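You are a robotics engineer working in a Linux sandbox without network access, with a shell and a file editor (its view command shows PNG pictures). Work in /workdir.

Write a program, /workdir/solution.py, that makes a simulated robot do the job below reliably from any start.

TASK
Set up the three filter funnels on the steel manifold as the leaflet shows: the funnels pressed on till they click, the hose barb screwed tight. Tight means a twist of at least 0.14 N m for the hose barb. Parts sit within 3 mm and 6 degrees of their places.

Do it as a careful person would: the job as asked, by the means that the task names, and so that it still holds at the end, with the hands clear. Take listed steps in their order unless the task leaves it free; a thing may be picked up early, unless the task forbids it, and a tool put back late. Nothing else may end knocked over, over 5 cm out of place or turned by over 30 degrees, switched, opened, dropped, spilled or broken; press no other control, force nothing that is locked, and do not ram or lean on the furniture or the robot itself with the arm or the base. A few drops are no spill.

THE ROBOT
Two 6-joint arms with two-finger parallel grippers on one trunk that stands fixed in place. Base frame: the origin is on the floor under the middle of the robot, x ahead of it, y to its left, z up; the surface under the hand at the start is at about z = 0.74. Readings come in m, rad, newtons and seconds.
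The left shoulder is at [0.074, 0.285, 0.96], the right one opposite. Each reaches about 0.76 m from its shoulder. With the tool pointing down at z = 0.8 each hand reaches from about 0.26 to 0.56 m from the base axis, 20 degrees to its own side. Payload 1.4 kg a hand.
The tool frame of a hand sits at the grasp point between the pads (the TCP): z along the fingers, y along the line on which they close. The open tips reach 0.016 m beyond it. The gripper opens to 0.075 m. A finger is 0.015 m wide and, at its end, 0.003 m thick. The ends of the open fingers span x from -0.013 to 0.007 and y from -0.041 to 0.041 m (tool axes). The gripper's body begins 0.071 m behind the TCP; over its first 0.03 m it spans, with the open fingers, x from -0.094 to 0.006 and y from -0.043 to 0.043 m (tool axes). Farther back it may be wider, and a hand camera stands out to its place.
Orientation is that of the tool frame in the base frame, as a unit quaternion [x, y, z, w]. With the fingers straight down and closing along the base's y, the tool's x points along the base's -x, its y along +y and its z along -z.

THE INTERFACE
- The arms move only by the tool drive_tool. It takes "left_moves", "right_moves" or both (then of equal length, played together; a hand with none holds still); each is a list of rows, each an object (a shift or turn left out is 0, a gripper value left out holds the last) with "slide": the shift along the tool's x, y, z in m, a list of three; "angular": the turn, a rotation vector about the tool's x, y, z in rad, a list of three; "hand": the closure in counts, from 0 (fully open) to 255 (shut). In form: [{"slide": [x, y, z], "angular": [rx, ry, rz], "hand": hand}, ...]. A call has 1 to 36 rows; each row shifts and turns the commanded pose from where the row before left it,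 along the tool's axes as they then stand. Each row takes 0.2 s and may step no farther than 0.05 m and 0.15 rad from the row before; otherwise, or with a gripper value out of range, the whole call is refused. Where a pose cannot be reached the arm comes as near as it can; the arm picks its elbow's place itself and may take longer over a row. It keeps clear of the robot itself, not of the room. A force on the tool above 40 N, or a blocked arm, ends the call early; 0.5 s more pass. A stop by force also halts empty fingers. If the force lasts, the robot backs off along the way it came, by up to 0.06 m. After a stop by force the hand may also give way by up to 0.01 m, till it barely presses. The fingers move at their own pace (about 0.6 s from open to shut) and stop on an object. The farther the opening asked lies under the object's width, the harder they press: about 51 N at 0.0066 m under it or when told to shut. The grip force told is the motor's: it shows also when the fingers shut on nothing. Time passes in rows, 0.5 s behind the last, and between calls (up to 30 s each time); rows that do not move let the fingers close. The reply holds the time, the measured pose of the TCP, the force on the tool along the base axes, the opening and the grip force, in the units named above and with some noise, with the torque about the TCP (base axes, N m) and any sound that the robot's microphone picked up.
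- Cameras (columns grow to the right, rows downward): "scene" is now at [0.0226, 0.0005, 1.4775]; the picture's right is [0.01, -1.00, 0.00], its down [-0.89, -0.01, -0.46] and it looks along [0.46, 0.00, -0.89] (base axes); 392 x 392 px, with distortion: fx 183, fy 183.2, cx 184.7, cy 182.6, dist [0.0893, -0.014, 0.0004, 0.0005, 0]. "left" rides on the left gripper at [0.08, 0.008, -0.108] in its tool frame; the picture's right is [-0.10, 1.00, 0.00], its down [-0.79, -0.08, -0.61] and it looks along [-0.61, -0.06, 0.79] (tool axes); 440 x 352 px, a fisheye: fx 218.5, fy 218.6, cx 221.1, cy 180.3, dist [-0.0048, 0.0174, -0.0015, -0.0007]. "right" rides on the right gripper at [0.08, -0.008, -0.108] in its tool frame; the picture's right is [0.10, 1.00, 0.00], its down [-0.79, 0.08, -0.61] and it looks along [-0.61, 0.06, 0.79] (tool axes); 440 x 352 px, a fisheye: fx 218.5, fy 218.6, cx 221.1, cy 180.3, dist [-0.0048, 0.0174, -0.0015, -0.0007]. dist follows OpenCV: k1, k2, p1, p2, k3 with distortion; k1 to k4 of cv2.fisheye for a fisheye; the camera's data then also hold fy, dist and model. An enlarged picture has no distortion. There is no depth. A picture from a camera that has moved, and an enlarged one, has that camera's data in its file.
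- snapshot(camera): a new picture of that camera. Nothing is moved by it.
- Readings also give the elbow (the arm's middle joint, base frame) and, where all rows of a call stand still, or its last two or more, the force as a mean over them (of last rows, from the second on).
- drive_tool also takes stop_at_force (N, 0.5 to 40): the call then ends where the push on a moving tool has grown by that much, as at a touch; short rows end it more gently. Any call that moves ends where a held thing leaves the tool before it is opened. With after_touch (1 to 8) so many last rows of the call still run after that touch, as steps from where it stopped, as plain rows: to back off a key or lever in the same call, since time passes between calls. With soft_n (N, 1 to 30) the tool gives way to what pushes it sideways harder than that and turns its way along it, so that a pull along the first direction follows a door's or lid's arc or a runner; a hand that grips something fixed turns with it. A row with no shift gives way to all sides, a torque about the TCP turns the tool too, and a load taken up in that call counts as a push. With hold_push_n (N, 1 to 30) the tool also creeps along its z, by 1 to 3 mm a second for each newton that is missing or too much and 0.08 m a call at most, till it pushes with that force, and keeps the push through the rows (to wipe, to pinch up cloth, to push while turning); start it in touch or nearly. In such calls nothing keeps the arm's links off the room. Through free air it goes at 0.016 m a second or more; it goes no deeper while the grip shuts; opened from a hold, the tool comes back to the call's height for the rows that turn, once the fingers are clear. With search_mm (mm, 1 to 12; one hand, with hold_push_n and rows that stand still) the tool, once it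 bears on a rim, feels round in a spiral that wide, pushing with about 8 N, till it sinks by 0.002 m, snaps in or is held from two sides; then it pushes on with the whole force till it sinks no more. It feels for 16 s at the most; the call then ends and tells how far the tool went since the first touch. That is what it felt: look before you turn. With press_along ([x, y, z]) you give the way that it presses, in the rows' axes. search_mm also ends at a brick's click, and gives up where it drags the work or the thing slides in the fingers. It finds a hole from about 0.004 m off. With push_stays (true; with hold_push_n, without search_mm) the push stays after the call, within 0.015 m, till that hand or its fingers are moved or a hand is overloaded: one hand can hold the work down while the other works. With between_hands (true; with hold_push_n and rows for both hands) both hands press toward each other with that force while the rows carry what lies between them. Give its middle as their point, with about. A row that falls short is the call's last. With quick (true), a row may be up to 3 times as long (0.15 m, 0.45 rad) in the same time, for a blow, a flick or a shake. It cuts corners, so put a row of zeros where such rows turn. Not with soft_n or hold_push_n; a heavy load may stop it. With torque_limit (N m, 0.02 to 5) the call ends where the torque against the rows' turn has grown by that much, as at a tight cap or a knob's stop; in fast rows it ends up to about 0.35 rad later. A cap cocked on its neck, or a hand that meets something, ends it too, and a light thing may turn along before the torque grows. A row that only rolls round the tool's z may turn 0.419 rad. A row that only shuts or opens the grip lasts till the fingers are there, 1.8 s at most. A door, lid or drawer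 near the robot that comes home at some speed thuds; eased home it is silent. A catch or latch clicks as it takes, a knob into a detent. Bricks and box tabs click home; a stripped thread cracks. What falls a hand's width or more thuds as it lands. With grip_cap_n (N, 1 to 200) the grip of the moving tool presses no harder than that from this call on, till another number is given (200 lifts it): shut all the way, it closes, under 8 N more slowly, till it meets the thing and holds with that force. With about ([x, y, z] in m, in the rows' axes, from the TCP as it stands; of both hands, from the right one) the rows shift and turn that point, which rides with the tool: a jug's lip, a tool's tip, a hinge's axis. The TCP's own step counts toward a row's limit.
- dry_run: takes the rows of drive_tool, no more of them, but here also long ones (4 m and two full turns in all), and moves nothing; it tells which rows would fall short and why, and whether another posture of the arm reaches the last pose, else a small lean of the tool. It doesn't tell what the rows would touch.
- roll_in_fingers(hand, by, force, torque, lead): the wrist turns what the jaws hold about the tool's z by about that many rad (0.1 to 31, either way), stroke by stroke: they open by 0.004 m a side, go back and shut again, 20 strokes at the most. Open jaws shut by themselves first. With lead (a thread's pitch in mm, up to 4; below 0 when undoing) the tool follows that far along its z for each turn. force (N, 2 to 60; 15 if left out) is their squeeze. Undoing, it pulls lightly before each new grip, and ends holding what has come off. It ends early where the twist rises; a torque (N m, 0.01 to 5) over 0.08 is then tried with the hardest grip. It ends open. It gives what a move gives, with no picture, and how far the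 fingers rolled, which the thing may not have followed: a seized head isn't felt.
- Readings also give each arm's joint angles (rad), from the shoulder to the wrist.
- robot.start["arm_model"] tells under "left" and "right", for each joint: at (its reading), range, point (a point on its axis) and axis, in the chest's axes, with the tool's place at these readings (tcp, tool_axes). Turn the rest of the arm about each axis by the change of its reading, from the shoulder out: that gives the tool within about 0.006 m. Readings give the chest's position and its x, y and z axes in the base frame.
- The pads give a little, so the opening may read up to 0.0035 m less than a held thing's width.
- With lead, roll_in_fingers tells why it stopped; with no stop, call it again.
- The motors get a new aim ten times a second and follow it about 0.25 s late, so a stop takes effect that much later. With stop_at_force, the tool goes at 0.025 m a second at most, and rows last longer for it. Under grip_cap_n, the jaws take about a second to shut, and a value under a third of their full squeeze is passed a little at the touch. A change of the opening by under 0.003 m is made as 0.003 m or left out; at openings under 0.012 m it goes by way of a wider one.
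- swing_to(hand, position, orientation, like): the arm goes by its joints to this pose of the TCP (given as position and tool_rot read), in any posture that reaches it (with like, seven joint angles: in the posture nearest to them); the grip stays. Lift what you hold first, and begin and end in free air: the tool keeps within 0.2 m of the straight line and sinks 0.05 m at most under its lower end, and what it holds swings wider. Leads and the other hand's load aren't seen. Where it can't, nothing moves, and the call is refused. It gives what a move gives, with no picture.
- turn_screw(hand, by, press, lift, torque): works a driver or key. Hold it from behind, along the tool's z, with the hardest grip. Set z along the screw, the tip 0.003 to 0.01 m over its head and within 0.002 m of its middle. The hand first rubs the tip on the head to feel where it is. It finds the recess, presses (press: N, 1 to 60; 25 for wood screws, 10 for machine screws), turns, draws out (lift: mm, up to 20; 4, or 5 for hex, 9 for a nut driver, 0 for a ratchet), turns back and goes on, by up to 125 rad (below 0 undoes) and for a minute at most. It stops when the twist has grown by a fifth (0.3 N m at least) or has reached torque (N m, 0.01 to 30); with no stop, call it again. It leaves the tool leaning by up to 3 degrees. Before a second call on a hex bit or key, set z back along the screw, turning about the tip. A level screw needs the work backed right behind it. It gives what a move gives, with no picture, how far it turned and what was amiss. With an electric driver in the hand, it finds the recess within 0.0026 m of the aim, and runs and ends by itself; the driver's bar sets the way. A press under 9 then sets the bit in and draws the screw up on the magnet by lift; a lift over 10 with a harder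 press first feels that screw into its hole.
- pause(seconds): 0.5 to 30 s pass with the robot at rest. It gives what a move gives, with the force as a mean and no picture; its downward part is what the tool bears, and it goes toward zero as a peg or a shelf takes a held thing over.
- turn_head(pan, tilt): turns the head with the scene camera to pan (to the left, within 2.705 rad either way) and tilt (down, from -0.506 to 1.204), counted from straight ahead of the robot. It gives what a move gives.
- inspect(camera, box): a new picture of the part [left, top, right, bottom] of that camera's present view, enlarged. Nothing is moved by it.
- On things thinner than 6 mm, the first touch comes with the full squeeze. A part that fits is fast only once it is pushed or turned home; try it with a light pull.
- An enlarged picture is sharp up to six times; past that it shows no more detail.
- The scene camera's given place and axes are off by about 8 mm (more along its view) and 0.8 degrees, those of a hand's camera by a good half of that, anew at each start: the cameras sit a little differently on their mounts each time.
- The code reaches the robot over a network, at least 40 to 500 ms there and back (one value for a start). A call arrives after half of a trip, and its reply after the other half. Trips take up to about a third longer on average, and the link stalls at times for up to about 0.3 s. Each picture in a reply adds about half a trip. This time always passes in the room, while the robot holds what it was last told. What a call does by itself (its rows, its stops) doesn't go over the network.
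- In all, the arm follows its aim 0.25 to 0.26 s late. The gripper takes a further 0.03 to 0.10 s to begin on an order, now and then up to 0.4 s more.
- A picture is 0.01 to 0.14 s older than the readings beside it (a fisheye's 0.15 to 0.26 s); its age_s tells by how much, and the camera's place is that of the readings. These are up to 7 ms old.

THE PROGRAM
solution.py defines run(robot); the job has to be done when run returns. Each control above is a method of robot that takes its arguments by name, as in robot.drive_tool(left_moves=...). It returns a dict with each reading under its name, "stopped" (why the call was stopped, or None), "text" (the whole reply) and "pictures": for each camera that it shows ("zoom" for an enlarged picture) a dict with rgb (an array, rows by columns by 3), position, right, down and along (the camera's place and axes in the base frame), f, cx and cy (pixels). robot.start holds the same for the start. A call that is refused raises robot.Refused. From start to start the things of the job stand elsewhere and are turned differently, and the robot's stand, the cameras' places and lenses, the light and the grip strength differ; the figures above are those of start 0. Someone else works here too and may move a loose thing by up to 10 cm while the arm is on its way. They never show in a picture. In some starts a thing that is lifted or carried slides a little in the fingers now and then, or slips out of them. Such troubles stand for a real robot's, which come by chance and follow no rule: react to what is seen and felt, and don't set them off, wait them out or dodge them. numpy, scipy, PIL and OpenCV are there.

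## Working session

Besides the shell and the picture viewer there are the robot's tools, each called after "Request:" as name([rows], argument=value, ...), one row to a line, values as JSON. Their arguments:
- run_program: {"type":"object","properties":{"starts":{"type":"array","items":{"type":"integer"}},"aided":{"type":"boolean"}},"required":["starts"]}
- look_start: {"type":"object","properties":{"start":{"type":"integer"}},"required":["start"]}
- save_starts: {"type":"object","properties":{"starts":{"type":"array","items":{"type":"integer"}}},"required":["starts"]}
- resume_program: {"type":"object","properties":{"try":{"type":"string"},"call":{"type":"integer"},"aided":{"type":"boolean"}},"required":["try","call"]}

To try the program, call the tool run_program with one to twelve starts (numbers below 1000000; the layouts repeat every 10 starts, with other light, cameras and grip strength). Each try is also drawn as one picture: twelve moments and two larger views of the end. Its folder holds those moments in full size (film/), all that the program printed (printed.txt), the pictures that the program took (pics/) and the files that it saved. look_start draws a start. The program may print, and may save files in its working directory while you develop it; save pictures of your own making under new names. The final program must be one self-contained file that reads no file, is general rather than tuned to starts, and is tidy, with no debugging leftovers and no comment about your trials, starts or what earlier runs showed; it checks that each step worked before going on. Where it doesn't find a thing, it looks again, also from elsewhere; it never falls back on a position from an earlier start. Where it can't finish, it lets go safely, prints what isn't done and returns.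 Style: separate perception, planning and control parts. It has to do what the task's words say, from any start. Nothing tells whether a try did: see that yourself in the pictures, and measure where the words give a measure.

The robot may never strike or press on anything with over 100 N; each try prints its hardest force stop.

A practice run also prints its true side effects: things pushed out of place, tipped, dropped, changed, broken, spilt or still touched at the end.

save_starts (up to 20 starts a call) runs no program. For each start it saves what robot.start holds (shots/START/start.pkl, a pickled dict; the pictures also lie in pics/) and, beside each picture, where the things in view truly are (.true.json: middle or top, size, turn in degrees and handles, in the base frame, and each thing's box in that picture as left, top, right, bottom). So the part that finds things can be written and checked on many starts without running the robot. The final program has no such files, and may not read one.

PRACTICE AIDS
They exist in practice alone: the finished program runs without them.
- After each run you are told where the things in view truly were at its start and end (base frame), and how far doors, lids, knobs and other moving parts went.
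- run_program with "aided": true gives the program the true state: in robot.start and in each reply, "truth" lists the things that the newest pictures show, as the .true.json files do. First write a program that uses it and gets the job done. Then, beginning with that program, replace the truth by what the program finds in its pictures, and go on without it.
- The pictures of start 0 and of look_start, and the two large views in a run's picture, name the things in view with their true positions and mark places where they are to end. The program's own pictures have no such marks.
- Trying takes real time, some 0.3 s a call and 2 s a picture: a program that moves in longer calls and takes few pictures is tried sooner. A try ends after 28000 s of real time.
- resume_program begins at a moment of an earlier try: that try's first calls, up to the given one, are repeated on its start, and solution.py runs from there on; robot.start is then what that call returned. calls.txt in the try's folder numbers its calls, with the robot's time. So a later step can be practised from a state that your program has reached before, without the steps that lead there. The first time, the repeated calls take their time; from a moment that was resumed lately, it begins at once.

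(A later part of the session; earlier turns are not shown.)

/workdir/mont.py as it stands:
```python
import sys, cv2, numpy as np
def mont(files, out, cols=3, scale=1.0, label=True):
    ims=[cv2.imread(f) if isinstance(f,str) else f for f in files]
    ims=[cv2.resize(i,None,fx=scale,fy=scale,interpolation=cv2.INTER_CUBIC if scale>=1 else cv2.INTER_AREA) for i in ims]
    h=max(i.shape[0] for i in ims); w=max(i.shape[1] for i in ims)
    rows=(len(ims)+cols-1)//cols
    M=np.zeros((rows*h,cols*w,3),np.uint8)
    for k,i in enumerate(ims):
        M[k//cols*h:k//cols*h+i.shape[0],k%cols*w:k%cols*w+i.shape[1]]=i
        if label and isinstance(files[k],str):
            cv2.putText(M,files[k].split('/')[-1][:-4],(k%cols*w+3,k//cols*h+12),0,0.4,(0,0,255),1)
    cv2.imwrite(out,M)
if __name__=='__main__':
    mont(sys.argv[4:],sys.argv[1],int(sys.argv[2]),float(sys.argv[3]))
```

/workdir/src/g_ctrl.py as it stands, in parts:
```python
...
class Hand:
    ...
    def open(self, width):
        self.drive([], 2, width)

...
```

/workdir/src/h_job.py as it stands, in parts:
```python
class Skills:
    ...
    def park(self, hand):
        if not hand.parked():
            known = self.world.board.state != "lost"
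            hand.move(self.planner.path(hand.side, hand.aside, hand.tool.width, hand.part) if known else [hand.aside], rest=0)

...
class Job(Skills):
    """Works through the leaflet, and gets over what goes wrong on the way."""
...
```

```bash
cd /workdir && cat src/h_job.py; cat dev/log.py dev/s.sh
```

```text
class Skills:
    """The single moves of the job. Each checks its outcome and raises Stuck if that is wrong."""

    GRIP_FORCE, SCREWING_FORCE = 30, 45
    TIGHT = 0.18   # N m beyond the joints' friction, with a reserve over the 0.14 that is asked for

    def __init__(self, robot):
        self.world = world = World(robot.start)
        self.eyes, self.planner = Eyes(robot, world), Planner(world)
        self.hands = {side: Hand(robot, world, side) for side in SIDES}

    def travel(self, hand, pose, opening=None):
        """Takes a hand to a pose in free air, with the other one out of the way. Tells whether its view fits."""
        for other in self.hands.values():
            if other is not hand:
                self.park(other)
        width = max(hand.tool.width, opening or 0)
        hand.move(self.planner.path(hand.side, hand.arm.within(hand.tool.joints(pose)), width, hand.part), opening=opening)
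        return self.eyes.glance(hand.side)

    def arrive(self, hand, pose, opening=None):
        self.travel(hand, pose, opening)
        if self.world.manifold.state == "lost":
            raise Stuck("the manifold is no longer where it was")

    def park(self, hand):
        if not hand.parked():
            known = self.world.board.state != "lost"
            hand.move(self.planner.path(hand.side, hand.aside, hand.tool.width, hand.part) if known else [hand.aside], rest=0)

    def calibrate(self, hand):
        """Learns where a hand truly is from views of its fingers and of the board."""
        sign, views, fingers = SIDES[hand.side], 0, False
        for x, y, z, yaw, pitch in ((-0.08, 0.2, 0.2, -25, 10), (-0.02, 0.06, 0.17, -70, -15), (-0.03, 0.12, 0.17, 30, 0)):
            spot = np.minimum(carry(self.world.board.pose, [x, y * sign, z]), [0.44, 1, 1])
            pose = frame(spot) @ spin(2, yaw * sign * DEG) @ spin(1, np.pi + pitch * DEG)
            views += self.travel(hand, pose, FULL_OPENING)
            if not fingers:
                picture = self.eyes.shoot(hand.side, carry(hand.tool.pose, [0.05 * EY, -0.05 * EY]))
                fingers = self.eyes.track(hand.side, picture, [hand.tool])
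        if views < 2 or not fingers:
            raise Stuck(f"the {hand.side} camera doesn't show the board and the fingers")
        hand.calibrated = True

    def pick(self, hand, part, grip):
        """Looks at a loose part from close by, takes it and lifts it."""
        side, planner = hand.side, self.planner
        pose, opening = planner.hold(side, part, part.pose, grip.local, grip.width)
        self.arrive(hand, planner.standoff(side, pose, FULL_OPENING, part), FULL_OPENING)
        expected = part.pose
        if not self.eyes.examine(side, part):
            raise Stuck(f"the {part.kind.name} is no longer where it was")
        if not part.near(expected, 0.015, 15 * DEG):
            raise Stuck(f"the {part.kind.name} lies otherwise than it seemed")
        pose = min(part.pose @ spin(2, np.arange(360) * DEG) @ inv(grip.local), key=lambda T: norm((T - pose)[:3, :3]))
        hand.hover(pose, opening=opening)
        if norm((hand.tool.pose - pose)[:3, 3]) > 4 * MM:
            raise Stuck(f"something is in the way of the fingers at the {part.kind.name}")
        self.grasp(hand, part, grip, self.GRIP_FORCE)
        self.lift(hand)

    def lift(self, hand):
        hand.move([hand.tool.joints(shifted(hand.tool.pose, 0.035 * UP))], 0.5, rest=0)

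    def grasp(self, hand, part, grip, force):
        """Shuts the fingers on a part, which comes to lie midway between them."""
        hand.shut(force)
        if not hand.spans(grip):
            raise Stuck(f"the fingers didn't close on the {part.kind.name}")
        local = inv(hand.tool.pose) @ part.pose
        local = turned(local, swing(local[:3, 2], local[:3, 2] * (1, 0, 1)), np.zeros(3))
        local[1, 3] = 0
        local[:3, :3] = rot(swing(grip.local[:3, 2], local[:3, 2])) @ grip.local[:3, :3]
        part.put(hand.tool.pose @ local, doubt(1.5, 2), hand.tool)
        part.state, hand.part, hand.grip = "held", part, grip

    def release(self, hand, opening):
        """Lets go of what a hand holds and backs away from it."""
        part, hand.part = hand.part, None
        if part:
            part.put(part.pose, doubt(1, 1.5))
            part.state = "loose"
        hand.open(opening)
        hand.move([hand.tool.joints(self.planner.standoff(hand.side, hand.tool.pose, opening, part))], 0.4)

    def put_down(self, hand, stage):
        """Sets the held part down on the board."""
        part = hand.part
        pose, opening = self.planner.hold(hand.side, part, stage, hand.grip.local, hand.grip.width)
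        stage = pose @ hand.grip.local
        self.arrive(hand, shifted(pose, 0.03 * UP))
        self.eyes.watch(hand.side, part)
        lowest = [carry(T, part.shape.skin)[:, 2].min() for T in (stage, pose @ part.local)]
        hand.settle(shifted(pose, (lowest[0] - lowest[1]) * UP), 0.15)
        self.release(hand, opening)

    def insert(self, hand, place):
        """Brings the held part into its seat, as far as it goes without force. Returns the opening for letting go."""
        world, side, part, grip, kind = self.world, hand.side, hand.part, hand.grip, hand.part.kind
        seat = world.seat(kind, place)
        pose, opening = self.planner.hold(side, part, seat, grip.local, grip.width, kind.push)
        if kind is BARB:
            pose = self.planner.stroke(side, part, seat, grip.local)[0]
        turn = inv(seat) @ pose @ grip.local

        def above(height):
            return shifted(world.seat(kind, place) @ turn, height * UP) @ inv(part.local)

        def watch():
            if not self.eyes.watch(side, part, place):
                raise Stuck(f"the {kind.name} doesn't show in the fingers")
            if self.planner.freedom(side, hand.tool.joints(above(3.5 * MM))[None], grip.width, part)[0] < 0:
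                raise Stuck(f"the {kind.name} has slid too far in the fingers")

        self.arrive(hand, above(0.038))
        watch()
        for aside in [np.zeros(3)] * 2 + [2 * MM * heading(yaw * DEG) for yaw in (0, 120, 240)]:
            hand.hover(above(kind.depth + 5 * MM))
            watch()
            hand.settle(shifted(above(kind.depth - 4.5 * MM), aside), 0.1)
            if self.height(part, place) < kind.depth - 2 * MM:
                if kind is not BARB:
                    hand.settle(above(0), 0.1)
                if kind is BARB or self.height(part, place) < 4.5 * MM:
                    return opening
        raise Stuck(f"the {kind.name} doesn't go into its seat")

    def height(self, part, place):
        return (part.pose - self.world.seat(part.kind, place))[2, 3]

    def mount(self, hand, place):
        """Puts the held part in its seat, presses it home, lets go and checks how it sits."""
        world, part, kind = self.world, hand.part, hand.part.kind
        hand.heard = ""
        opening = self.insert(hand, place)
        for force in np.arange(3, kind.push + 11, 3.5):
            if hand.clicked() if kind is FUNNEL else self.height(part, place) < 1.5 * MM or force > kind.push:
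                break
            hand.press(force)
        for _ in range(int(force / 7)):
            hand.press(0)
        world.manifold.loosen(doubt((0.1, 0.1, 0), (0, 0, 0.03)) * force)
        if kind is FUNNEL and not hand.clicked():
            raise Stuck("the funnel didn't click")
        self.release(hand, opening)
        if not (self.eyes.watch(hand.side, part, place) and world.sits(part, place) or kind is FUNNEL):
            raise Stuck(f"the {kind.name} doesn't sit right")
        part.put(world.seat(kind, place), doubt(0.5, 0.5), world.manifold)
        part.state = "seated"

    def screw(self, hand, part, grip):
        """Turns the barb, which stands in its port, stroke by stroke until it is tight."""
        world, side, opening = self.world, hand.side, self.planner.STROKE_OPENING
        seat = world.seat(BARB, PORT)
        first, sweep = self.planner.stroke(side, part, seat, grip.local)
        turn, turns = inv(seat) @ first @ grip.local, -np.linspace(0, sweep, 2 + int(sweep / 0.12))
        gap, idle, hard = self.height(part, PORT), [0.04], 0

        def axis():
            return shifted(world.seat(BARB, PORT) @ turn, gap * UP)

        if hand.part is None:
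            self.arrive(hand, self.planner.standoff(side, axis() @ inv(grip.local), opening, part), opening)
        for turned_by in np.arange(0, 5 * 2 * np.pi, max(sweep, 0.6)):
            if hand.part is None:
                hand.hover(axis() @ inv(grip.local))
                seen, gap = self.eyes.watch(side, part, PORT), self.height(part, PORT)
                if gap > 4 * MM and (not seen or turned_by > 2 * 2 * np.pi):
                    part.state = "loose"
                    raise Stuck("the thread doesn't take the hose barb")
                self.grasp(hand, part, grip, self.SCREWING_FORCE)
            try:
                aims, home = hand.arc(axis(), part.local, turns, 2), gap < MM or turned_by > 3.2 * 2 * np.pi
                for some in np.array_split(aims, len(aims) // 2 if home else 1):
                    if hard < 2:
                        hand.drive(some, 1)
                        hard += home and hand.torque() > np.median(idle) + self.TIGHT
                        idle += [] if home else [hand.torque()]
                hand.press(0)
            finally:
                part.put(axis(), doubt((0.3, 0.3, 0.7), 0.4), world.manifold)
                part.state, hand.part = "seated", None
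                world.manifold.loosen(doubt((0.4, 0.4, 0), (0, 0, 0.1)))
            if hard == 2:
                return self.release(hand, opening)
            hand.open(opening)
            hand.drive(hand.arc(axis(), grip.local, turns[::-1]))
        raise Stuck("the hose barb doesn't get tight")


class Job(Skills):
    """Works through the leaflet, and gets over what goes wrong on the way."""

    PATIENCE = 12   # tries without a new part in its place

    def __init__(self, robot):
        super().__init__(robot)
        self.troubles = (Stuck, robot.Refused, np.linalg.LinAlgError)
        self.tight, self.fumbles = False, 0

    def do(self):
        """Tells whether the job got done."""
        tries, most = 0, 0
        while tries < self.PATIENCE:
            try:
                if self.step():
                    return True
            except self.troubles as trouble:
                print(f"Trying again: {trouble}.")
                self.attempt(self.recover)
            seated = sum(part.state == "seated" for part in self.world.parts)
            tries, most = (0, seated) if seated > most else (tries + 1, most)
        return False

    def attempt(self, action, *args):
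        try:
            action(*args)
        except self.troubles as trouble:
            print(f"Going on, though {trouble}.")

    def step(self):
        """Does the next thing that is due. Tells whether all is done."""
        world, planner = self.world, self.planner
        if "lost" in (world.board.state, world.manifold.state):
            self.survey()
        for hand in self.hands.values():
            if not hand.calibrated:
                self.calibrate(hand)
        task = planner.next_task()
        if task:
            self.advance(*task)
        elif not self.tight:
            barb = world.stack(PORT)[0]
            _, side, grip, _ = planner.route([barb], world.seat(BARB, PORT))
            self.screw(self.hands[side], barb, grip)
            self.tight = True
        else:
            self.audit()
            return True
        return False

    def advance(self, kind, place):
        """Takes a part of this kind to a place, or a stage on the way there."""
        world, planner = self.world, self.planner
        hand, stage = next((hand for hand in self.hands.values() if hand.part), None), None
        if hand is None:
            self.search(kind)
            loose = world.loose()
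            hemmed = [part for part in loose if part.kind in (LID, BARB) and planner.hemmed_in(part.middle)]
            if kind is BASE and hemmed and not hemmed[0].fetched:
                hemmed[0].fetched = True
                part, side, grip, stage = planner.route(hemmed[:1], world.seat(hemmed[0].kind, hemmed[0].kind.places[-1]), False)
            else:
                parts, seat = [part for part in loose if part.kind is kind], world.seat(kind, place)
                parts = [part for part in parts if norm(part.pose[:3, 3] - seat[:3, 3]) < 0.04] or parts
                part, side, grip, stage = planner.route(parts, seat)
            hand, self.fumbles = self.hands[side], 0
            self.pick(hand, part, grip)
        elif self.fumbles > 1 or hand.part.kind is not kind:
            stage = planner.refuge(hand.side, hand.part, hand.grip.width)
        if stage is not None:
            self.put_down(hand, stage)
        elif kind is BARB:
            self.tight = False
            self.insert(hand, place)
            hand.press(3)
            self.screw(hand, hand.part, hand.grip)
            self.tight = True
        else:
            self.mount(hand, place)

    def survey(self):
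        for hand in self.hands.values():
            self.park(hand)
        self.eyes.survey()
        if "lost" in (self.world.board.state, self.world.manifold.state):
            raise Stuck("the manifold wasn't found")

    def search(self, kind):
        """Looks for the lost parts of a kind with the head camera, and then with those on the hands."""
        world = self.world

        def missing():
            return any(part.kind is kind for part in world.lost())

        if missing():
            self.survey()
        for spot in sum(world.haunts(), []):
            view = missing() and self.planner.viewpoint(spot)
            if view:
                self.arrive(self.hands[view[0]], view[1], FULL_OPENING)
                world.find_parts(view[0], [(self.eyes.shoot(view[0]), spot)], 0.125)
        if missing():
            raise Stuck(f"a {kind.name} wasn't found")

    def recover(self):
        """Gets the hands clear after a trouble, and notes a part that has left the fingers."""
        self.fumbles += 1
        for hand in [hand for hand in self.hands.values() if not hand.parked()]:
            self.planner.snags[hand.side].append(hand.tool.q)
            if hand.part:
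                hand.drive([], 2)
                if hand.spans(hand.grip):
                    self.lift(hand)
                    continue
                hand.part.put(hand.part.pose, doubt(1, 1))
                hand.part.state, hand.part = "lost", None
            self.release(hand, min(max(hand.tool.width + 0.008, 0.03), FULL_OPENING))

    def audit(self):
        """Looks at the finished manifold once more."""
        world = self.world
        view = self.planner.viewpoint(world.seat(LID, 0)[:3, 3])
        if view:
            self.arrive(self.hands[view[0]], view[1], FULL_OPENING)
        for place in CUPS:
            lid = world.stack(place)[-1]
            seen = self.eyes.watch(view[0] if view else "scene", lid, place)
            if not seen or not world.sits(lid, place):
                lid.state = "loose"
                raise Stuck("a lid has come off its funnel")

    def finish(self):
        """Puts down what is still held, takes the hands away and tells what isn't done."""
        for hand in self.hands.values():
            if hand.part:
                self.attempt(self.put_down, hand, self.planner.refuge(hand.side, hand.part, hand.grip.width))
            self.attempt(self.park, hand)
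        for kind in STEPS:
            count = sum(part.kind is kind and part.state != "seated" for part in self.world.parts)
            if count:
                print(f"Not done: {count} of {len(kind.places)} x {kind.name} not in place.")
        if not self.tight:
            print("Not done: the hose barb isn't screwed tight.")


def run(robot):
    job = Job(robot)
    if job.do():
        print("The three funnels are set up and the hose barb is tight.")
    job.finish()
import pickle, functools
np.set_printoptions(suppress=True, precision=1, linewidth=200, floatmode='fixed')
PICS=[]; JOB=[]
def nm(w,t): return t.kind.name if getattr(t,'kind',0) else 'manifold' if t is w.manifold else 'board' if t is w.board else 'tool'
def state(w,name):
    return dict(cam=w.cameras[name].pose,things=[(nm(w,t),t.state,t.pose) for t in w.things()],tools={k:(t.pose,t.width) for k,t in w.tools.items()})
def wrapm(cls,name,before=None,after=None):
    f=getattr(cls,name)
    def g(*a,**k):
        if before: before(*a,**k)
        r=f(*a,**k)
        if after: after(r,*a,**k)
        return r
    setattr(cls,name,g)
def _shot(pic,s,name,*a,**k):
    PICS.append(dict(tag=name,name=name,rgb=cv2.imencode('.png',pic.rgb)[1],f=pic.f[0],fy=pic.f[1],cx=pic.centre[0],cy=pic.centre[1],model=pic.model,dist=pic.dist,**state(s.world,name))); pic.n=len(PICS)-1
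    print('\n   pic',pic.n,name,end=' ')
wrapm(Eyes,'shoot',after=_shot)
def _fit(f,w,name,pic,bodies):
    if f:
        f.tag=(name,pic,bodies)
        if bodies[0].__dict__.get('state')!='lost':
            if pic.model=='fisheye' and len(bodies)==1:
                if f.quality<.62 and f.share>.6: print('| REVIEW',nm(w,bodies[0])[-4:],'q%.2f sh%.2f'%(f.quality,f.share),end=' ')
                return
            print('|',nm(w,bodies[0])[-4:] if len(bodies)==1 else 'all','q%.2f s%.0f'%(f.quality,f.surprise),end=' ')
            if len(bodies)==1 and getattr(bodies[0],'kind',0): print('t%.2f'%w.tint(name,pic,bodies[0],bodies[0].pose@twist(f.z)),end=' ')
            if len(bodies)==1 and (norm(f.z[:3])>.001 or norm(f.z[3:5])>DEG): print(f.z[:3]*1e3,f.z[3:5]/DEG,end=' ')
wrapm(World,'fit',after=_fit)
def _acc(r,w,f): PICS[f.tag[1].n].update(state(w,f.tag[0])); w.last=f
wrapm(World,'accept',after=_acc)
def _conf(r,w,name,pic,part,*a,**k):
    if r: PICS[pic.n].update(state(w,name))
    if r or name!='scene': print('\n      confirm',pic.n,part.kind.name,r,*(['q%.2f s%.0f t%.2f'%(w.last.quality,w.last.surprise,w.tint(name,pic,part,part.pose)),part.middle*1e3,'tilt %.0f'%(angle(part.pose[:3,2],UP)/DEG)] if r else []),end=' ')
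wrapm(World,'confirm',after=_conf)
def report(tag):
    def f(r,h,*a,**k):
        r=h.reply; w=JOB[0].world; s=''
        if h.part:
            p=h.part; seat=min((w.seat(p.kind,y) for y in p.kind.places),key=lambda T:norm((T-p.pose)[:3,3]))
            if norm((seat-p.pose)[:2,3])<.03: s='off %s tilt %s'%((p.pose-seat)[:3,3]*1e3,p.pose[:2,2]/DEG)
        if tag=='settle': s+=' err %s'%((h.tool.pose-a[0])[:3,3]*1e3)
        else: s+=' %s'%(a[0] if np.isscalar(a[0]) else '')
        print('\n   ',tag,s,'F',np.array(r.get(h.side+'_mean force',r[h.side+'_ft_force'])),'w%.1f'%(h.tool.width*1e3),np.round((h.aim-h.tool.q)*1e3).astype(int),end=' ')
    return f
for n in ('settle','press','shut'): wrapm(Hand,n,after=report(n))
def _drv(r,h,*a,**k):
    if 'heard' in h.reply: print('HEARD',h.reply['heard'],end=' ')
wrapm(Hand,'drive',after=_drv)
wrapm(Job,'__init__',after=lambda r,s,robot:JOB.append(s))
wrapm(Skills,'pick',before=lambda s,h,part,grip:print('\nPICK',part.kind.name,h.side,'pitch %.0f'%(grip.pitch/DEG),part.middle*1e3,'t',max(x.reply['time'] for x in s.hands.values()),end=' '))
wrapm(Skills,'put_down',before=lambda s,h,T:print('\nPUT',T[:3,3]*1e3,'tilt %.0f'%(angle(T[:3,2],UP)/DEG),end=' '))
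wrapm(Skills,'insert',before=lambda s,h,y:print('\nINSERT',y,end=' '))
wrapm(World,'sits',after=lambda r,w,p,y:print('\n    SITS',r,(p.middle-carry(w.seat(p.kind,y),p.shape.middle))*1e3,p.pose[:2,2]/DEG,end=' '))
wrapm(Hand,'torque',after=lambda r,h:print('M %.2f'%r,end=' '))
class Cap(Exception): pass
def _cap(r,h,*a,**k):
    if h.reply['time']>CAP[0]: raise Cap()
CAP=[1400]
wrapm(Hand,'drive',after=_cap)
wrapm(Eyes,'watch',after=lambda r,s,side,p,y=None:y is None or print('h %.1f'%((p.pose-s.world.seat(p.kind,y))[2,3]*1e3),end=' '))
import io
SNAPS=[]
def snap(tag):
    job=JOB[0]; names={id(v):('g',k) for k,v in globals().items() if isinstance(v,(Kind,Shape)) or isinstance(v,type) and v.__module__==Job.__module__}
    for k in ('BASE','SUPPORT','FUNNEL','LID','BARB'):
        names[id(globals()[k].shape)]=('g',k+'.shape')
        for i,g in enumerate(globals()[k].grips): names[id(g)]=('g',k+'.grips[%d]'%i)
    names[id(job.eyes.robot)]=('g','None'); names[id(job.troubles)]=('g','None')
    for h in job.hands.values(): names[id(h.reply)]=('g','None')
    for l in job.world.lenses.values(): names[id(l.rgb)]=('g','None')
    if hasattr(job.world,'last'): names[id(job.world.last)]=('g','None')
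    class Pk(pickle.Pickler):
        def persistent_id(s,o): return names.get(id(o))
    b=io.BytesIO(); Pk(b).dump(job); SNAPS.append((tag,len(PICS),b.getvalue())); print(' <snap %d>'%(len(SNAPS)-1),end=' ')
wrapm(Job,'recover',before=lambda s:snap('recover'))
wrapm(Job,'step',before=lambda s:snap('step'))
def logged(f):
    def g(robot):
        try: f(robot)
        except Cap: print('Not done: dev time cap')
        finally: pickle.dump(PICS,open('log.pkl','wb')); pickle.dump(SNAPS,open('snaps.pkl','wb')); print('\n'+' '*1900+'.')
    return g

run=logged(run)
#!/bin/bash
# short digest of runs: dev/s.sh 020
for d in runs/$1*; do echo "== $d"; grep -oE "^PICK.* t [0-9.]+|^PUT[^t]*tilt [0-9]+|Trying again.*|Going on.*|Not done.*|SITS False.*|The three.*|Traceback.*|HEARD [a-z]+" $d/printed.txt | sed -E 's/PICK (filter|funnel|hose) /\n/; s/ pitch//; s/\[[^]]*\]//; s/Trying again/!!/; s/HEARD //; s/the (right|left) arm stopped short: //; s/(right|left) hand out of reach, approached as far as the arm can: row [0-9, ]+/OOR/; s/\(1 is at the shoulder\).*//; s/; the commanded.*//' | tr '\n' ' ' | sed -E 's/  +/ | /g' | cut -c1-${2:-2500}; echo; done
```

```bash
cd /workdir && bash dev/s.sh 022 1800; ls runs | tail -20; cat dev/lib.py dev/t4.py dev/p1.py
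```

```text
== runs/022_start2
 base right 25 | t 49.4 | base right 15 | t 86.3 | base right 15 | t 126.3 | support left 15 | t 159.1 | support right 20 | t 198.0 | support right 15 | t 236.6 | funnel right 84 | t 268.2 snap | funnel right 60 | t 325.1 snap | funnel right -54 | t 380.5 snap | lid right 40 | t 436.1 | lid left 30 | t 473.4 | lid right 55 | t 516.0 | barb left -96 | t 560.9 PUT | tilt 90 | barb right 60 | t 620.1 The three funnels are set up and the hose barb is tight. 

== runs/022_start3
 base right 40 | t 45.4 !!: OOR(row 1: the arm can't take that pose from this posture; short by 0.0 m and 0.052 rad). | base left 15 | t 84.2 | base right 25 | t 119.9 !!: something is in the way of the fingers at the filter base. | base right 25 | t 141.6 !!: something is in the way of the fingers at the filter base. | base right 25 | t 156.9 | base right 10 | t 193.9 | support left 20 | t 233.7 | support right 10 | t 280.5 | support left 15 | t 325.5 | funnel right 84 | t 365.1 !!: stopped in row 6 (right hand): the arm was blocked !!: stopped in row 6 (right hand): the arm was blocked PUT | tilt 91 | funnel right 72 | t 474.7 !!: OOR(row 4: joint 4 at its end | Going on, though OOR(row 3: joint 4 at its end | !!: OOR(row 2: joint 4 at its end | PUT | tilt 91 | funnel right 48 | t 511.2 !!: the filter funnel lies otherwise than it seemed. Going on, though OOR(row 5: joint 4 at its end | funnel right 72 | t 519.1 !!: stopped in row 6 (right hand): the arm was blocked !!: stopped in row 5 (right hand): the arm was blocked PUT | tilt 91 | funnel right 66 | t 620.3 !!: stopped in row 6 (right hand): the arm was blocked !!: stopped in row 5 (right hand): the arm was blocked PUT | tilt 91 Going on, though OOR(row 12: joint 4 at its end | Not done: 3 of 3 x filter funnel not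 in place. Not done: 3 of 3 x funnel lid not in place. Not done: 1 of 1 x hose barb not in place. Not done: the hose barb isn't screwed tight. 

== runs/022_start5
 lid left 45 | t 43.8 thud PUT | tilt 0 | base left 30 | t 80.0 | base right 45 | t 112.4 | base right 35 | t 190.0 | support right 35 | t 225.7 | support left 35 | t 259.8 | support left 40 | t 306.6 | funnel right 66 | t 350.2 !!: the filter funnel is no longer where it was. !!: a filter funnel wasn't found. !!: a filter funnel wasn't found. !!: a filter funnel wasn't found. !!: a filter funnel wasn't found. !!: a filter funnel wasn't found. !!: a filter funnel wasn't found. !!: a filter funnel wasn't found. !!: a filter funnel wasn't found. !!: a filter funnel wasn't found. Not done: dev time cap 

== runs/022_start7
 base left 40 | t 42.5 | base right 45 | t 83.4 | base right 45 | t 120.8 | support right 35 | t 158.3 | support left 40 | t 190.5 !!: the filter support doesn't show in the fingers. !!: the filter support doesn't show in the fingers. PUT | tilt 0 | support left 45 | t 236.6 | support right 45 | t 268.5 | funnel right 78 | t 306.1 !!: stopped in row 6 (right hand): the arm was blocked !!: stopped in row 6 (right hand): the arm was blocked PUT | tilt 91 | funnel right 72 | t 393.2 !!: something is in the way of the fingers at the filter funnel. | funnel right 72 | t 406.1 !!: OOR(row 1: joint 4 at its end | Going on, though OOR(row 2: joint 4 at its end | funnel right 72 | t 409.5 !!: OOR(row 2: joint 4 at its end | Going on, though OOR(row 2: joint 4 at its end | funnel right 72 | t 412.9 !!: something is in the way of the fingers at the filter funnel. thud | funnel right 66 | t 428.5 thud !!: the filter funnel is no longer where it was. Going on, though OOR(row 5: joint 4 at its end | !!: OOR(row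 1: joint 4 at its end | Going on, though OOR(row 2: joint 4 at its end | !!: OOR(row 1: joint 4 at its end | Going on, though OOR(row 2: joint 4 at its end | !!: OOR(row 1: joint 4 at its end | Going on, though OOR(row 2: joint 4 at its end | !!: OOR(row 1: joint 4 at its end | Going on, though OOR(row 2: joint 4 at its end | Going on, though OOR(row 1: joint 4 at its end | Not done: 3 of 3 x filter funnel not in place. Not done: 3 of 3 x funnel lid not in place. Not done: 1 of 1 x hose barb not in place. Not done: the hose barb isn't screwed tight. 

010_start4
011_start4
012_start4
013_start4
014_start4
014_start6
015_start3
016_start4
017_start4
018_start0
018_start4
019_start4
020_start0
020_start4
021_start1
021_start7
022_start2
022_start3
022_start5
022_start7
import glob, pickle, sys, time
sys.path.insert(0,'/workdir')
from mont import mont
for f in sorted(glob.glob('/workdir/src/*.py')):
    exec(compile(open(f).read(), f, 'exec'))
np.set_printoptions(suppress=True, precision=2, linewidth=200)
def draw(picture, sightings, zs=None, im=None, colour=(0,0,255), scale=2):
    if im is None: im = cv2.resize(picture.rgb[..., ::-1], None, fx=scale, fy=scale, interpolation=cv2.INTER_CUBIC)
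    for k, s in enumerate(sightings):
        if not len(s.points): continue
        u, n = s.project(np.zeros(6) if zs is None else zs[k])
        for p in (u + .5) * scale - .5:
            cv2.circle(im, (int(p[0]*16), int(p[1]*16)), 14, colour, -1, cv2.LINE_AA, 4)
    return im
def overlay(w, name, picture, scale=2, extra=()):
    return draw(picture, [w.sight(name, picture, t) for t in w.things() + list(extra)], scale=scale)
def DEBUG(*a): pass
def surveyed(n):
    d=pickle.load(open(f'/workdir/runs/007_start{n}/log.pkl','rb')); st=d['log'][0]
    w=World(st); P=[Picture(p) for p in d['pics']]
    for side,sg in SIDES.items():
        w.tools[side].follow(w.tools[side].arm.joints(frame([0.16,0.56*sg,0.97])@spin(2,69*sg*DEG)@spin(1,np.pi)))
    w.find_fixtures('scene',P[6])
    spots=[carry(w.board.pose,[x,y,0]) for x in (-0.11,0.1) for y in (-0.45,-0.23,-0.01,0.21,0.43)]
    for p in P[7:]:
        f=w.fit('scene',p,[w.manifold,w.board])
        if f: w.accept(f)
    w.find_parts('scene',list(zip(P[7:],spots)),0.125)
    return w

import io
def rundir(r): return glob.glob('/workdir/runs/%s*'%r)[0]
def snaps(r): return pickle.load(open(rundir(r)+'/snaps.pkl','rb'))
def unsnap(s):
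    class U(pickle.Unpickler):
        def persistent_load(s,p): return eval(p[1])
    return U(io.BytesIO(s[2])).load()
def pics(r): return pickle.load(open(rundir(r)+'/log.pkl','rb'))
def topic(d): return Picture(dict(d,rgb=cv2.imdecode(d["rgb"],1),position=[0,0,0],right=EX,down=EY,along=UP))
exec(open('/workdir/dev/lib.py').read())
for n in sys.argv[1:]:
    w=surveyed(n); pl=Planner(w); out=''; t0=time.time()
    for p in w.parts:
        if p.kind in (LID,SUPPORT) and p.pose[2,2]<.9: p.put(w.rest_poses(p.kind,0,p.middle,1)[0],doubt(1,1))
    while pl.next_task():
        kind,y=pl.next_task(); seat=w.seat(kind,y); parts=[p for p in w.parts if p.kind is kind and p.state=='loose']
        if len(parts)==len(kind.places): out+='| '+kind.name[-6:]+' '
        for k in range(4):
            try: part,side,grip,stage=pl.route(parts,seat)
            except Stuck as e: out+='STUCK '; part=parts[0]; break
            out+='%s%d%s'%(side[0],round(grip.pitch/DEG),' ' if stage is None else '>%d>'%round(angle(stage[:3,2],UP)/DEG))
            if stage is None: break
            part.put(stage,doubt(1,1))
        part.put(seat,doubt(1,1),w.manifold); part.state='seated'
    print(n,'t%.0f'%(time.time()-t0),out,flush=True)
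import pickle,re
def run(robot):
    job=Job(robot); w=job.world; rng=np.random.default_rng(0); out=[]
    for side,sign in SIDES.items():
        hand=job.hands[side]; arm=hand.arm
        for h in job.hands.values(): job.park(h)
        T0=frame([.38,.25*sign,.95])@spin(1,np.pi)
        hand.move([arm.joints(T0)],rest=3)
        T0=arm.pose(hand.aim); n=0
        while n<150:
            y=rng.uniform(-.05,.5)*sign; z=rng.choice([.755,.77,.8,.85,.9])
            R=spin(2,rng.uniform(-np.pi,np.pi))@spin(1,np.pi+rng.uniform(-45,70)*DEG)@spin(0,rng.normal()*8*DEG)
            Ts=np.array([frame([x,y,z])@R for x in np.arange(.40,.14,-.01)])
            q=arm.joints(Ts); ok=(arm.room(q)>.05)&(abs(q[:,4])<1.1)
            k=np.append(ok,False).argmin()
            if k<17: continue
            n+=1
            lead=arm.pose(np.linspace(hand.aim,q[0],9))
            P=np.vstack([lead,Ts[1:k]])
            steps=[untwist(inv(a)@b) for a,b in zip(P,P[1:])]
            try: r=robot.dry_run(**{side+'_moves':[{"slide": s[:3].tolist(), "angular": s[3:].tolist()} for s in steps]})
            except robot.Refused as e: print(e); continue
            if n<4: print(r['text'][:900])
            out.append((side,P,r['text']))
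    pickle.dump((out,{s:h.arm.__dict__ for s,h in job.hands.items()}),open('p1.pkl','wb'))
```

```bash
cd /workdir && python3 - <<'E'
import json,glob
for n in range(10):
    f=sorted(glob.glob(f'shots/{n}/pics/*scene*.true.json'))[0]
    d=json.load(open(f))
    print('==',n)
    for t in (d['things'] if isinstance(d,dict) and 'things' in d else d):
        if isinstance(t,dict):
            print('  ',{k:v for k,v in t.items() if k not in('box','handles','size')} if n==0 else (t['name'][:22],t.get('middle') or t.get('top'),t.get('size')))
    if n==0: continue
    if n>0: break
E
```

```text
== 0
   {'name': 'filter base', 'centre': [0.492, -0.213, 0.769], 'yaw': -90.0, 'tilt': 0, 'foot_top_z': [0.748, 0.791]}
   {'name': 'filter support', 'centre': [0.253, 0.174, 0.75], 'yaw': -9.0, 'tilt': 0, 'foot_top_z': [0.74, 0.759]}
   {'name': 'funnel lid', 'centre': [0.541, 0.265, 0.76], 'yaw': 136.0, 'tilt': 0, 'foot_top_z': [0.748, 0.773]}
   {'name': 'filter base', 'centre': [0.368, -0.216, 0.769], 'yaw': 66.0, 'tilt': 0, 'foot_top_z': [0.748, 0.791]}
   {'name': 'filter support', 'centre': [0.325, -0.066, 0.757], 'yaw': -177.0, 'tilt': 0, 'foot_top_z': [0.748, 0.767]}
   {'name': 'funnel lid', 'centre': [0.285, 0.355, 0.76], 'yaw': 65.0, 'tilt': 0, 'foot_top_z': [0.748, 0.773]}
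   {'name': 'filter base', 'centre': [0.264, -0.25, 0.769], 'yaw': 64.0, 'tilt': 0, 'foot_top_z': [0.748, 0.791]}
   {'name': 'filter support', 'centre': [0.37, 0.18, 0.757], 'yaw': 91.0, 'tilt': 0, 'foot_top_z': [0.748, 0.767]}
   {'name': 'funnel lid', 'centre': [0.381, 0.274, 0.76], 'yaw': 131.0, 'tilt': 0, 'foot_top_z': [0.748, 0.773]}
   {'name': 'filter funnel', 'centre': [0.415, -0.376, 0.768], 'yaw': 171.0, 'tilt': 91, 'foot_top_z': [0.739, 0.796]}
   {'name': 'filter funnel', 'centre': [0.504, -0.411, 0.768], 'yaw': -106.0, 'tilt': 91, 'foot_top_z': [0.739, 0.796]}
   {'name': 'filter funnel', 'centre': [0.284, -0.365, 0.773], 'yaw': -85.0, 'tilt': 100, 'foot_top_z': [0.739, 0.807]}
   {'name': 'hose barb', 'centre': [0.465, 0.462, 0.753], 'yaw': -106.0, 'tilt': 90, 'foot_top_z': [0.737, 0.768]}
   {'name': 'blue work board', 'centre': [0.427, 0.03, 0.75], 'yaw': -90.0, 'tilt': 0, 'foot_top_z': [0.74, 0.761]}
   {'name': 'steel manifold', 'centre': [0.477, 0.03, 0.778], 'yaw': -90.0, 'tilt': 0, 'foot_top_z': [0.748, 0.808]}
== 1
   ('filter base', None, [0.054, 0.054, 0.043])
   ('filter support', None, [0.04, 0.04, 0.019])
   ('funnel lid', None, [0.057, 0.057, 0.025])
   ('filter base', None, [0.054, 0.054, 0.043])
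   ('filter support', None, [0.04, 0.04, 0.019])
   ('funnel lid', None, [0.057, 0.057, 0.025])
   ('filter base', None, [0.054, 0.054, 0.043])
   ('filter support', None, [0.04, 0.04, 0.019])
   ('funnel lid', None, [0.057, 0.057, 0.025])
   ('filter funnel', None, [0.056, 0.056, 0.07])
   ('filter funnel', None, [0.056, 0.056, 0.07])
   ('filter funnel', None, [0.056, 0.056, 0.07])
   ('hose barb', None, [0.026, 0.026, 0.048])
   ('blue work board', None, [0.76, 0.33, 0.021])
   ('steel manifold', None, [0.35, 0.11, 0.06])
```

```bash
cd /workdir && python3 - <<'E'
import json,glob
for n in range(20):
    f=sorted(glob.glob(f'shots/{n}/pics/*scene*.true.json'))[0]
    d=json.load(open(f))
    L=(d['things'] if isinstance(d,dict) and 'things' in d else d)
    print(n,' '.join('%s(%d,%d,%d y%d t%d)'%(t['name'].split()[-1][:3],*[round(1000*x) for x in t['centre']],t['yaw'],t['tilt']) for t in L if t['name'] in('filter funnel','hose barb','blue work board') or t['tilt']>3))
E
```

```text
0 fun(415,-376,768 y171 t91) fun(504,-411,768 y-106 t91) fun(284,-365,773 y-85 t100) bar(465,462,753 y-106 t90) boa(427,30,750 y-90 t0)
1 sup(305,11,758 y-116 t35) fun(482,-463,773 y-91 t101) fun(389,-503,768 y-151 t91) fun(306,-405,783 y-90 t0) bar(512,270,761 y-147 t90) boa(427,-70,750 y-90 t0)
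2 lid(251,61,758 y81 t16) fun(483,-498,768 y171 t91) fun(476,-417,776 y116 t91) fun(350,-214,776 y-25 t91) bar(460,263,761 y-124 t90) boa(427,-70,750 y-90 t0)
3 fun(542,-394,767 y-168 t91) fun(466,-343,776 y6 t91) fun(314,-317,776 y-175 t91) bar(504,366,761 y134 t90) boa(427,30,750 y-90 t0)
4 lid(348,372,758 y-2 t15) fun(503,-441,768 y-153 t91) fun(409,-369,776 y-121 t91) fun(268,-334,775 y-80 t90) bar(432,370,753 y19 t90) boa(427,-20,750 y-90 t0)
5 sup(458,188,758 y52 t35) sup(391,63,758 y-137 t5) fun(634,-328,776 y26 t91) fun(485,-331,776 y23 t91) fun(349,-327,773 y129 t82) bar(535,413,753 y158 t89) boa(527,30,750 y-90 t0)
6 lid(308,66,760 y93 t22) fun(593,-346,776 y-10 t91) fun(416,-534,768 y71 t91) fun(340,-411,773 y-37 t100) bar(487,348,761 y4 t90) boa(477,-20,750 y-90 t0)
7 lid(403,52,758 y-112 t17) fun(573,-328,776 y-2 t91) fun(567,-490,768 y-112 t91) fun(427,-413,773 y-33 t100) bar(588,330,761 y160 t90) boa(577,-20,750 y-90 t0)
8 sup(341,99,758 y2 t6) lid(250,19,758 y-73 t15) fun(562,-382,776 y14 t91) fun(429,-502,768 y-161 t91) fun(272,-304,775 y78 t90) bar(431,223,761 y-158 t90) boa(427,-70,750 y-90 t0)
9 sup(296,-54,758 y-108 t6) fun(448,-394,776 y95 t91) fun(434,-497,768 y159 t91) fun(309,-226,776 y-69 t91) bar(378,292,761 y-80 t90) boa(427,-70,750 y-90 t0)
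10 fun(415,-376,768 y171 t91) fun(504,-411,768 y-106 t91) fun(284,-365,773 y-85 t100) bar(465,462,753 y-106 t90) boa(427,30,750 y-90 t0)
11 sup(305,11,758 y-116 t35) fun(482,-463,773 y-91 t101) fun(389,-503,768 y-151 t91) fun(306,-405,783 y-90 t0) bar(512,270,761 y-147 t90) boa(427,-70,750 y-90 t0)
12 lid(251,61,758 y81 t16) fun(483,-498,768 y171 t91) fun(476,-417,776 y116 t91) fun(350,-214,776 y-25 t91) bar(460,263,761 y-124 t90) boa(427,-70,750 y-90 t0)
13 fun(542,-394,767 y-168 t91) fun(466,-343,776 y6 t91) fun(314,-317,776 y-175 t91) bar(504,366,761 y134 t90) boa(427,30,750 y-90 t0)
14 lid(348,372,758 y-2 t15) fun(503,-441,768 y-153 t91) fun(409,-369,776 y-121 t91) fun(268,-334,775 y-80 t90) bar(432,370,753 y19 t90) boa(427,-20,750 y-90 t0)
15 sup(458,188,758 y52 t35) sup(391,63,758 y-137 t5) fun(634,-328,776 y26 t91) fun(485,-331,776 y23 t91) fun(349,-327,773 y129 t82) bar(535,413,753 y158 t89) boa(527,30,750 y-90 t0)
16 lid(308,66,760 y93 t22) fun(593,-346,776 y-10 t91) fun(416,-534,768 y71 t91) fun(340,-411,773 y-37 t100) bar(487,348,761 y4 t90) boa(477,-20,750 y-90 t0)
17 lid(403,52,758 y-112 t17) fun(573,-328,776 y-2 t91) fun(567,-490,768 y-112 t91) fun(427,-413,773 y-33 t100) bar(588,330,761 y160 t90)
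18 sup(341,98,758 y2 t6) lid(250,19,758 y-73 t15) fun(562,-382,776 y14 t91) fun(428,-502,768 y-161 t91) fun(272,-304,775 y78 t90) bar(431,223,761 y-158 t90) boa(427,-70,750 y-90 t0)
19 sup(296,-54,758 y-108 t6) fun(448,-394,776 y95 t91) fun(434,-497,768 y159 t91) fun(309,-226,776 y-69 t91) bar(378,292,761 y-80 t90) boa(427,-70,750 y-90 t0)
```

```bash
cd /workdir && grep -n -B12 -A3 "blocked" runs/022_start7/printed.txt | cut -c1-220 | head -60
```

```text
159-    shut  30 F [-0.7  0.1  1.1] w53.0 [-2  1  4 -3  0 -1] 
160-INSERT 0.1 
161-   pic 67 right | all q0.88 s2 | all q0.86 s0 | all q0.87 s0 
162-   pic 68 right | all q0.82 s1 | all q0.82 s0 | nnel q0.90 s1 t1.00 [ 1.4 -0.4 -0.7] [-0.5 -0.2] h 41.3 
163-    settle off [ 0.2 -0.0 13.7] tilt [-0.1 -0.1] err [ 0.2 -0.1  0.7] F [-0.8 -0.8  0.2] w53.0 [ 2 -3 -3 -6  2 -1] 
164-   pic 69 right | all q0.67 s4 | all q0.74 s4 | nnel q0.90 s0 t0.99 h 13.2 
165-    settle off [0.4 0.0 4.9] tilt [-0.4 -0.1] err [ 0.1 -0.0  1.4] F [ 0.6 -0.1  0.0] w53.0 [ 0 -2 -6 -1 -3  0] 
166-    settle off [1.1 0.2 1.3] tilt [-0.4 -0.1] err [0.8 0.1 1.2] F [-0.2 -0.4 -0.3] w53.0 [ 0 -4 -2 -1 -2  0] 
167-    press off [ 0.5  0.2 -0.9] tilt [-0.4 -0.2] 3.0 F [ 0.3 -0.2  2.0] w53.0 [-1 19 11 62  2 -1] 
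168-    press off [-0.7 -0.3 -4.0] tilt [-0.2 -0.2] 6.5 F [0.7 0.8 5.5] w53.0 [ -1  52  28 133   3  -1] 
169-    press off [-2.5  0.0 -7.6] tilt [-0.0 -0.3] 10.0 F [1.2 0.7 9.7] w53.0 [ -2  80  48 208   6  -3] 
170-    press off [ -3.8   0.8 -11.0] tilt [-0.4 -0.8] 13.5 F [ 1.6  0.6 13.4] w53.0 [ -1 108  61 304   8  -4] 
171:    press off [ -5.6   0.5 -16.7] tilt [-0.0 -0.8] 17.0 F [ 0.5  0.4 16.6] w53.0 [  1 137  91 350  14  -2] Trying again: the right arm stopped short: stopped in row 6 (right hand): the arm was blocked; the commanded 
172- <snap 12>  <snap 13> 
173-INSERT 0.1 
174-   pic 70 right | all q0.50 s2 | all q0.40 s1 | all q0.56 s6 | all q0.60 s2 
175-   pic 71 right | all q0.39 s1 | all q0.40 s0 | nnel q0.81 s3 t1.00 [-2.5 -0.1  0.1] [0.2 3.1] | nnel q0.80 s0 t0.99 [-3.1 -0.2 -0.2] [0.1 3.5] h 16.6 
176-    settle off [0.2 1.5 4.0] tilt [3.0 0.3] err [ 2.3  1.8 -8.9] F [ 2.0 -0.4 -0.4] w52.8 [   4  -23   55 -107    9  -36] 
177-    settle off [-0.6  1.6  4.4] tilt [2.4 0.3] err [ 1.1  1.8 -8.5] F [ 2.7 -0.7 -1.3] w52.8 [  2 -20  38 -80   9 -29] 
178-   pic 72 right | all q0.26 s1 | all q0.37 s2 | nnel q0.83 s0 t0.99 [-1.0  0.0 -0.4] [0.0 0.5] | nnel q0.84 s0 t0.99 [-1.0  0.1 -0.4] [0.1 0.5] h 3.9 
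179-    settle off [-2.1  1.4  0.0] tilt [2.0 0.6] err [-0.7  1.8 -3.4] F [ 2.2  0.7 -1.4] w52.8 [  0  -3  23 -75   8 -19] 
180-    settle off [-2.2  1.3 -0.4] tilt [1.7 0.6] err [-1.0  1.7 -0.3] F [ 1.6  0.5 -0.8] w52.8 [ -2   2  21 -74   1 -16] 
181-    press off [-3.2  1.8 -2.6] tilt [2.7 0.8] 3.0 F [1.9 0.1 2.6] w52.8 [  0  20  28  16  -2 -14] 
182-    press off [-4.5  2.8 -5.5] tilt [3.5 0.7] 6.5 F [2.9 1.0 5.0] w52.8 [  0  50  42  88  -8 -13] 
183-    press off [-6.4  3.6 -9.4] tilt [4.4 0.6] 10.0 F [2.4 0.8 9.6] w52.8 [  0  80  57 155 -15 -10] 
184-    press off [ -8.6   4.8 -12.9] tilt [5.0 0.2] 13.5 F [ 2.8  1.3 12.8] w52.8 [ -1 111  69 228 -26 -14] 
185:    press off [-11.6   5.1 -18.0] tilt [5.5 0.2] 17.0 F [ 2.9  1.0 15.4] w52.8 [ -1 141  81 296 -32  -6] Trying again: the right arm stopped short: stopped in row 6 (right hand): the arm was blocked; the commanded po
186- <snap 14>  <snap 15> 
187-PUT [ 477.6 -208.2  776.2] tilt 91 
188-   pic 73 right | all q0.63 s14 | REVIEW nnel q0.50 sh0.71 | all q0.90 s0 | all q0.63 s1 
```

```bash
cd /workdir && cat > dev/p3.py <<'E'
np.set_printoptions(suppress=True, precision=1, linewidth=200, floatmode='fixed')
def show(r):
    print('t%.0f'%r['time'],' '.join('%s(%d,%d,%d y%d t%d)'%(t['name'].split()[-1][:3],*[round(1000*x) for x in t['centre']],t['yaw'],t['tilt']) for t in r['truth'] if t['name'] in('filter funnel','hose barb')))
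def run(robot):
    job=Job(robot); w=job.world
    show(robot.start)
    for h in job.hands.values(): job.park(h)
    for k in range(9):
        show(robot.snapshot(camera='scene'))
        r=robot.pause(seconds=15)
        if r.get('heard'): print(r['heard'])
E
python3 build.py p3; cat build.py
```

```text
import glob, sys
text = "".join(open(f).read() for f in sorted(glob.glob('/workdir/src/*.py')))
for f in sys.argv[1:]: text += "\n\n" + open('/workdir/dev/%s.py' % f).read()
open('/workdir/solution.py', 'w').write(text)
compile(text, 'solution.py', 'exec')
```

Request:
run_program(starts=[5,15], aided=true)

```text
start 5: the program crashed; ended at 6 s after 3 calls; force stops 0; side effects: none; picture: runs/023_start5/film.png
truly, at the start (base frame, m): filter base middle [0.635, -0.194, 0.769], turned -159.0 degrees; filter support middle [0.458, 0.188, 0.758], turned 52.0 degrees; funnel lid middle [0.681, 0.086, 0.76], turned 176.0 degrees; filter base middle [0.491, -0.226, 0.769], turned 24.0 degrees; filter support middle [0.392, -0.107, 0.757], turned 95.0 degrees; funnel lid middle [0.517, 0.273, 0.76], turned -96.0 degrees; filter base middle [0.472, -0.048, 0.769], turned 175.0 degrees; filter support middle [0.391, 0.063, 0.758], turned -137.0 degrees; funnel lid middle [0.405, 0.382, 0.76], turned 81.0 degrees; filter funnel middle [0.634, -0.328, 0.776], turned 26.0 degrees; filter funnel middle [0.485, -0.331, 0.776], turned 23.0 degrees; filter funnel middle [0.349, -0.327, 0.773], turned 129.0 degrees; hose barb middle [0.535, 0.413, 0.753], turned 158.0 degrees; blue work board middle [0.527, 0.03, 0.75], turned -90.0 degrees; steel manifold middle [0.577, 0.03, 0.778], turned -90.0 degrees
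truly, at the end (base frame, m): filter base middle [0.635, -0.194, 0.769], turned -159.0 degrees; filter support middle [0.458, 0.188, 0.758], turned 52.0 degrees; funnel lid middle [0.681, 0.086, 0.76], turned 176.0 degrees; filter base middle [0.491, -0.226, 0.769], turned 24.0 degrees; filter support middle [0.392, -0.107, 0.757], turned 95.0 degrees; funnel lid middle [0.517, 0.273, 0.76], turned -96.0 degrees; filter base middle [0.472, -0.048, 0.769], turned 175.0 degrees; filter support middle [0.391, 0.063, 0.758], turned -137.0 degrees; funnel lid middle [0.405, 0.382, 0.76], turned 81.0 degrees; filter funnel middle [0.634, -0.328, 0.776], turned 26.0 degrees; filter funnel middle [0.485, -0.331, 0.776], turned 23.0 degrees; filter funnel middle [0.349, -0.327, 0.773], turned 129.0 degrees; hose barb middle [0.535, 0.413, 0.753], turned 158.0 degrees
t0 fun(634,-328,776 y26 t91) fun(485,-331,776 y23 t91) fun(349,-327,773 y129 t82) bar(535,413,753 y158 t89)
Traceback (most recent call last):
  File "solution.py", line 1845, in run
    show(robot.snapshot(camera='scene'))
    ~~~~^^^^^^^^^^^^^^^^^^^^^^^^^^^^^^^^
  File "solution.py", line 1839, in show
    print('t%.0f'%r['time'],' '.join('%s(%d,%d,%d y%d t%d)'%(t['name'].split()[-1][:3],*[round(1000*x) for x in t['centre']],t['yaw'],t['tilt']) for t in r['truth'] if t['name'] in('filter funnel','hose barb')))
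                  ~^^^^^^^^
KeyError: 'time'

start 15: the program crashed; ended at 7 s after 3 calls; force stops 0; side effects: none; picture: runs/023_start15/film.png
truly, at the start (base frame, m): filter base middle [0.635, -0.194, 0.769], turned -159.0 degrees; filter support middle [0.458, 0.188, 0.758], turned 52.0 degrees; funnel lid middle [0.681, 0.086, 0.76], turned 176.0 degrees; filter base middle [0.491, -0.226, 0.769], turned 24.0 degrees; filter support middle [0.392, -0.107, 0.757], turned 95.0 degrees; funnel lid middle [0.517, 0.273, 0.76], turned -96.0 degrees; filter base middle [0.472, -0.048, 0.769], turned 175.0 degrees; filter support middle [0.391, 0.063, 0.758], turned -137.0 degrees; funnel lid middle [0.405, 0.382, 0.76], turned 81.0 degrees; filter funnel middle [0.634, -0.328, 0.776], turned 26.0 degrees; filter funnel middle [0.485, -0.331, 0.776], turned 23.0 degrees; filter funnel middle [0.349, -0.327, 0.773], turned 129.0 degrees; hose barb middle [0.535, 0.413, 0.753], turned 158.0 degrees; blue work board middle [0.527, 0.03, 0.75], turned -90.0 degrees; steel manifold middle [0.577, 0.03, 0.778], turned -90.0 degrees
truly, at the end (base frame, m): filter base middle [0.635, -0.194, 0.769], turned -159.0 degrees; filter support middle [0.458, 0.188, 0.758], turned 52.0 degrees; funnel lid middle [0.681, 0.086, 0.76], turned 176.0 degrees; filter base middle [0.491, -0.226, 0.769], turned 24.0 degrees; filter support middle [0.392, -0.107, 0.757], turned 95.0 degrees; funnel lid middle [0.517, 0.273, 0.76], turned -96.0 degrees; filter base middle [0.472, -0.048, 0.769], turned 175.0 degrees; filter support middle [0.391, 0.063, 0.758], turned -137.0 degrees; funnel lid middle [0.405, 0.382, 0.76], turned 81.0 degrees;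 filter funnel middle [0.634, -0.328, 0.776], turned 26.0 degrees; filter funnel middle [0.485, -0.331, 0.776], turned 23.0 degrees; filter funnel middle [0.349, -0.327, 0.773], turned 129.0 degrees; hose barb middle [0.535, 0.413, 0.753], turned 158.0 degrees
t0 fun(634,-328,776 y26 t91) fun(485,-331,776 y23 t91) fun(349,-327,773 y129 t82) bar(535,413,753 y158 t89)
Traceback (most recent call last):
  File "solution.py", line 1845, in run
    show(robot.snapshot(camera='scene'))
    ~~~~^^^^^^^^^^^^^^^^^^^^^^^^^^^^^^^^
  File "solution.py", line 1839, in show
    print('t%.0f'%r['time'],' '.join('%s(%d,%d,%d y%d t%d)'%(t['name'].split()[-1][:3],*[round(1000*x) for x in t['centre']],t['yaw'],t['tilt']) for t in r['truth'] if t['name'] in('filter funnel','hose barb')))
                  ~^^^^^^^^
KeyError: 'time'
```

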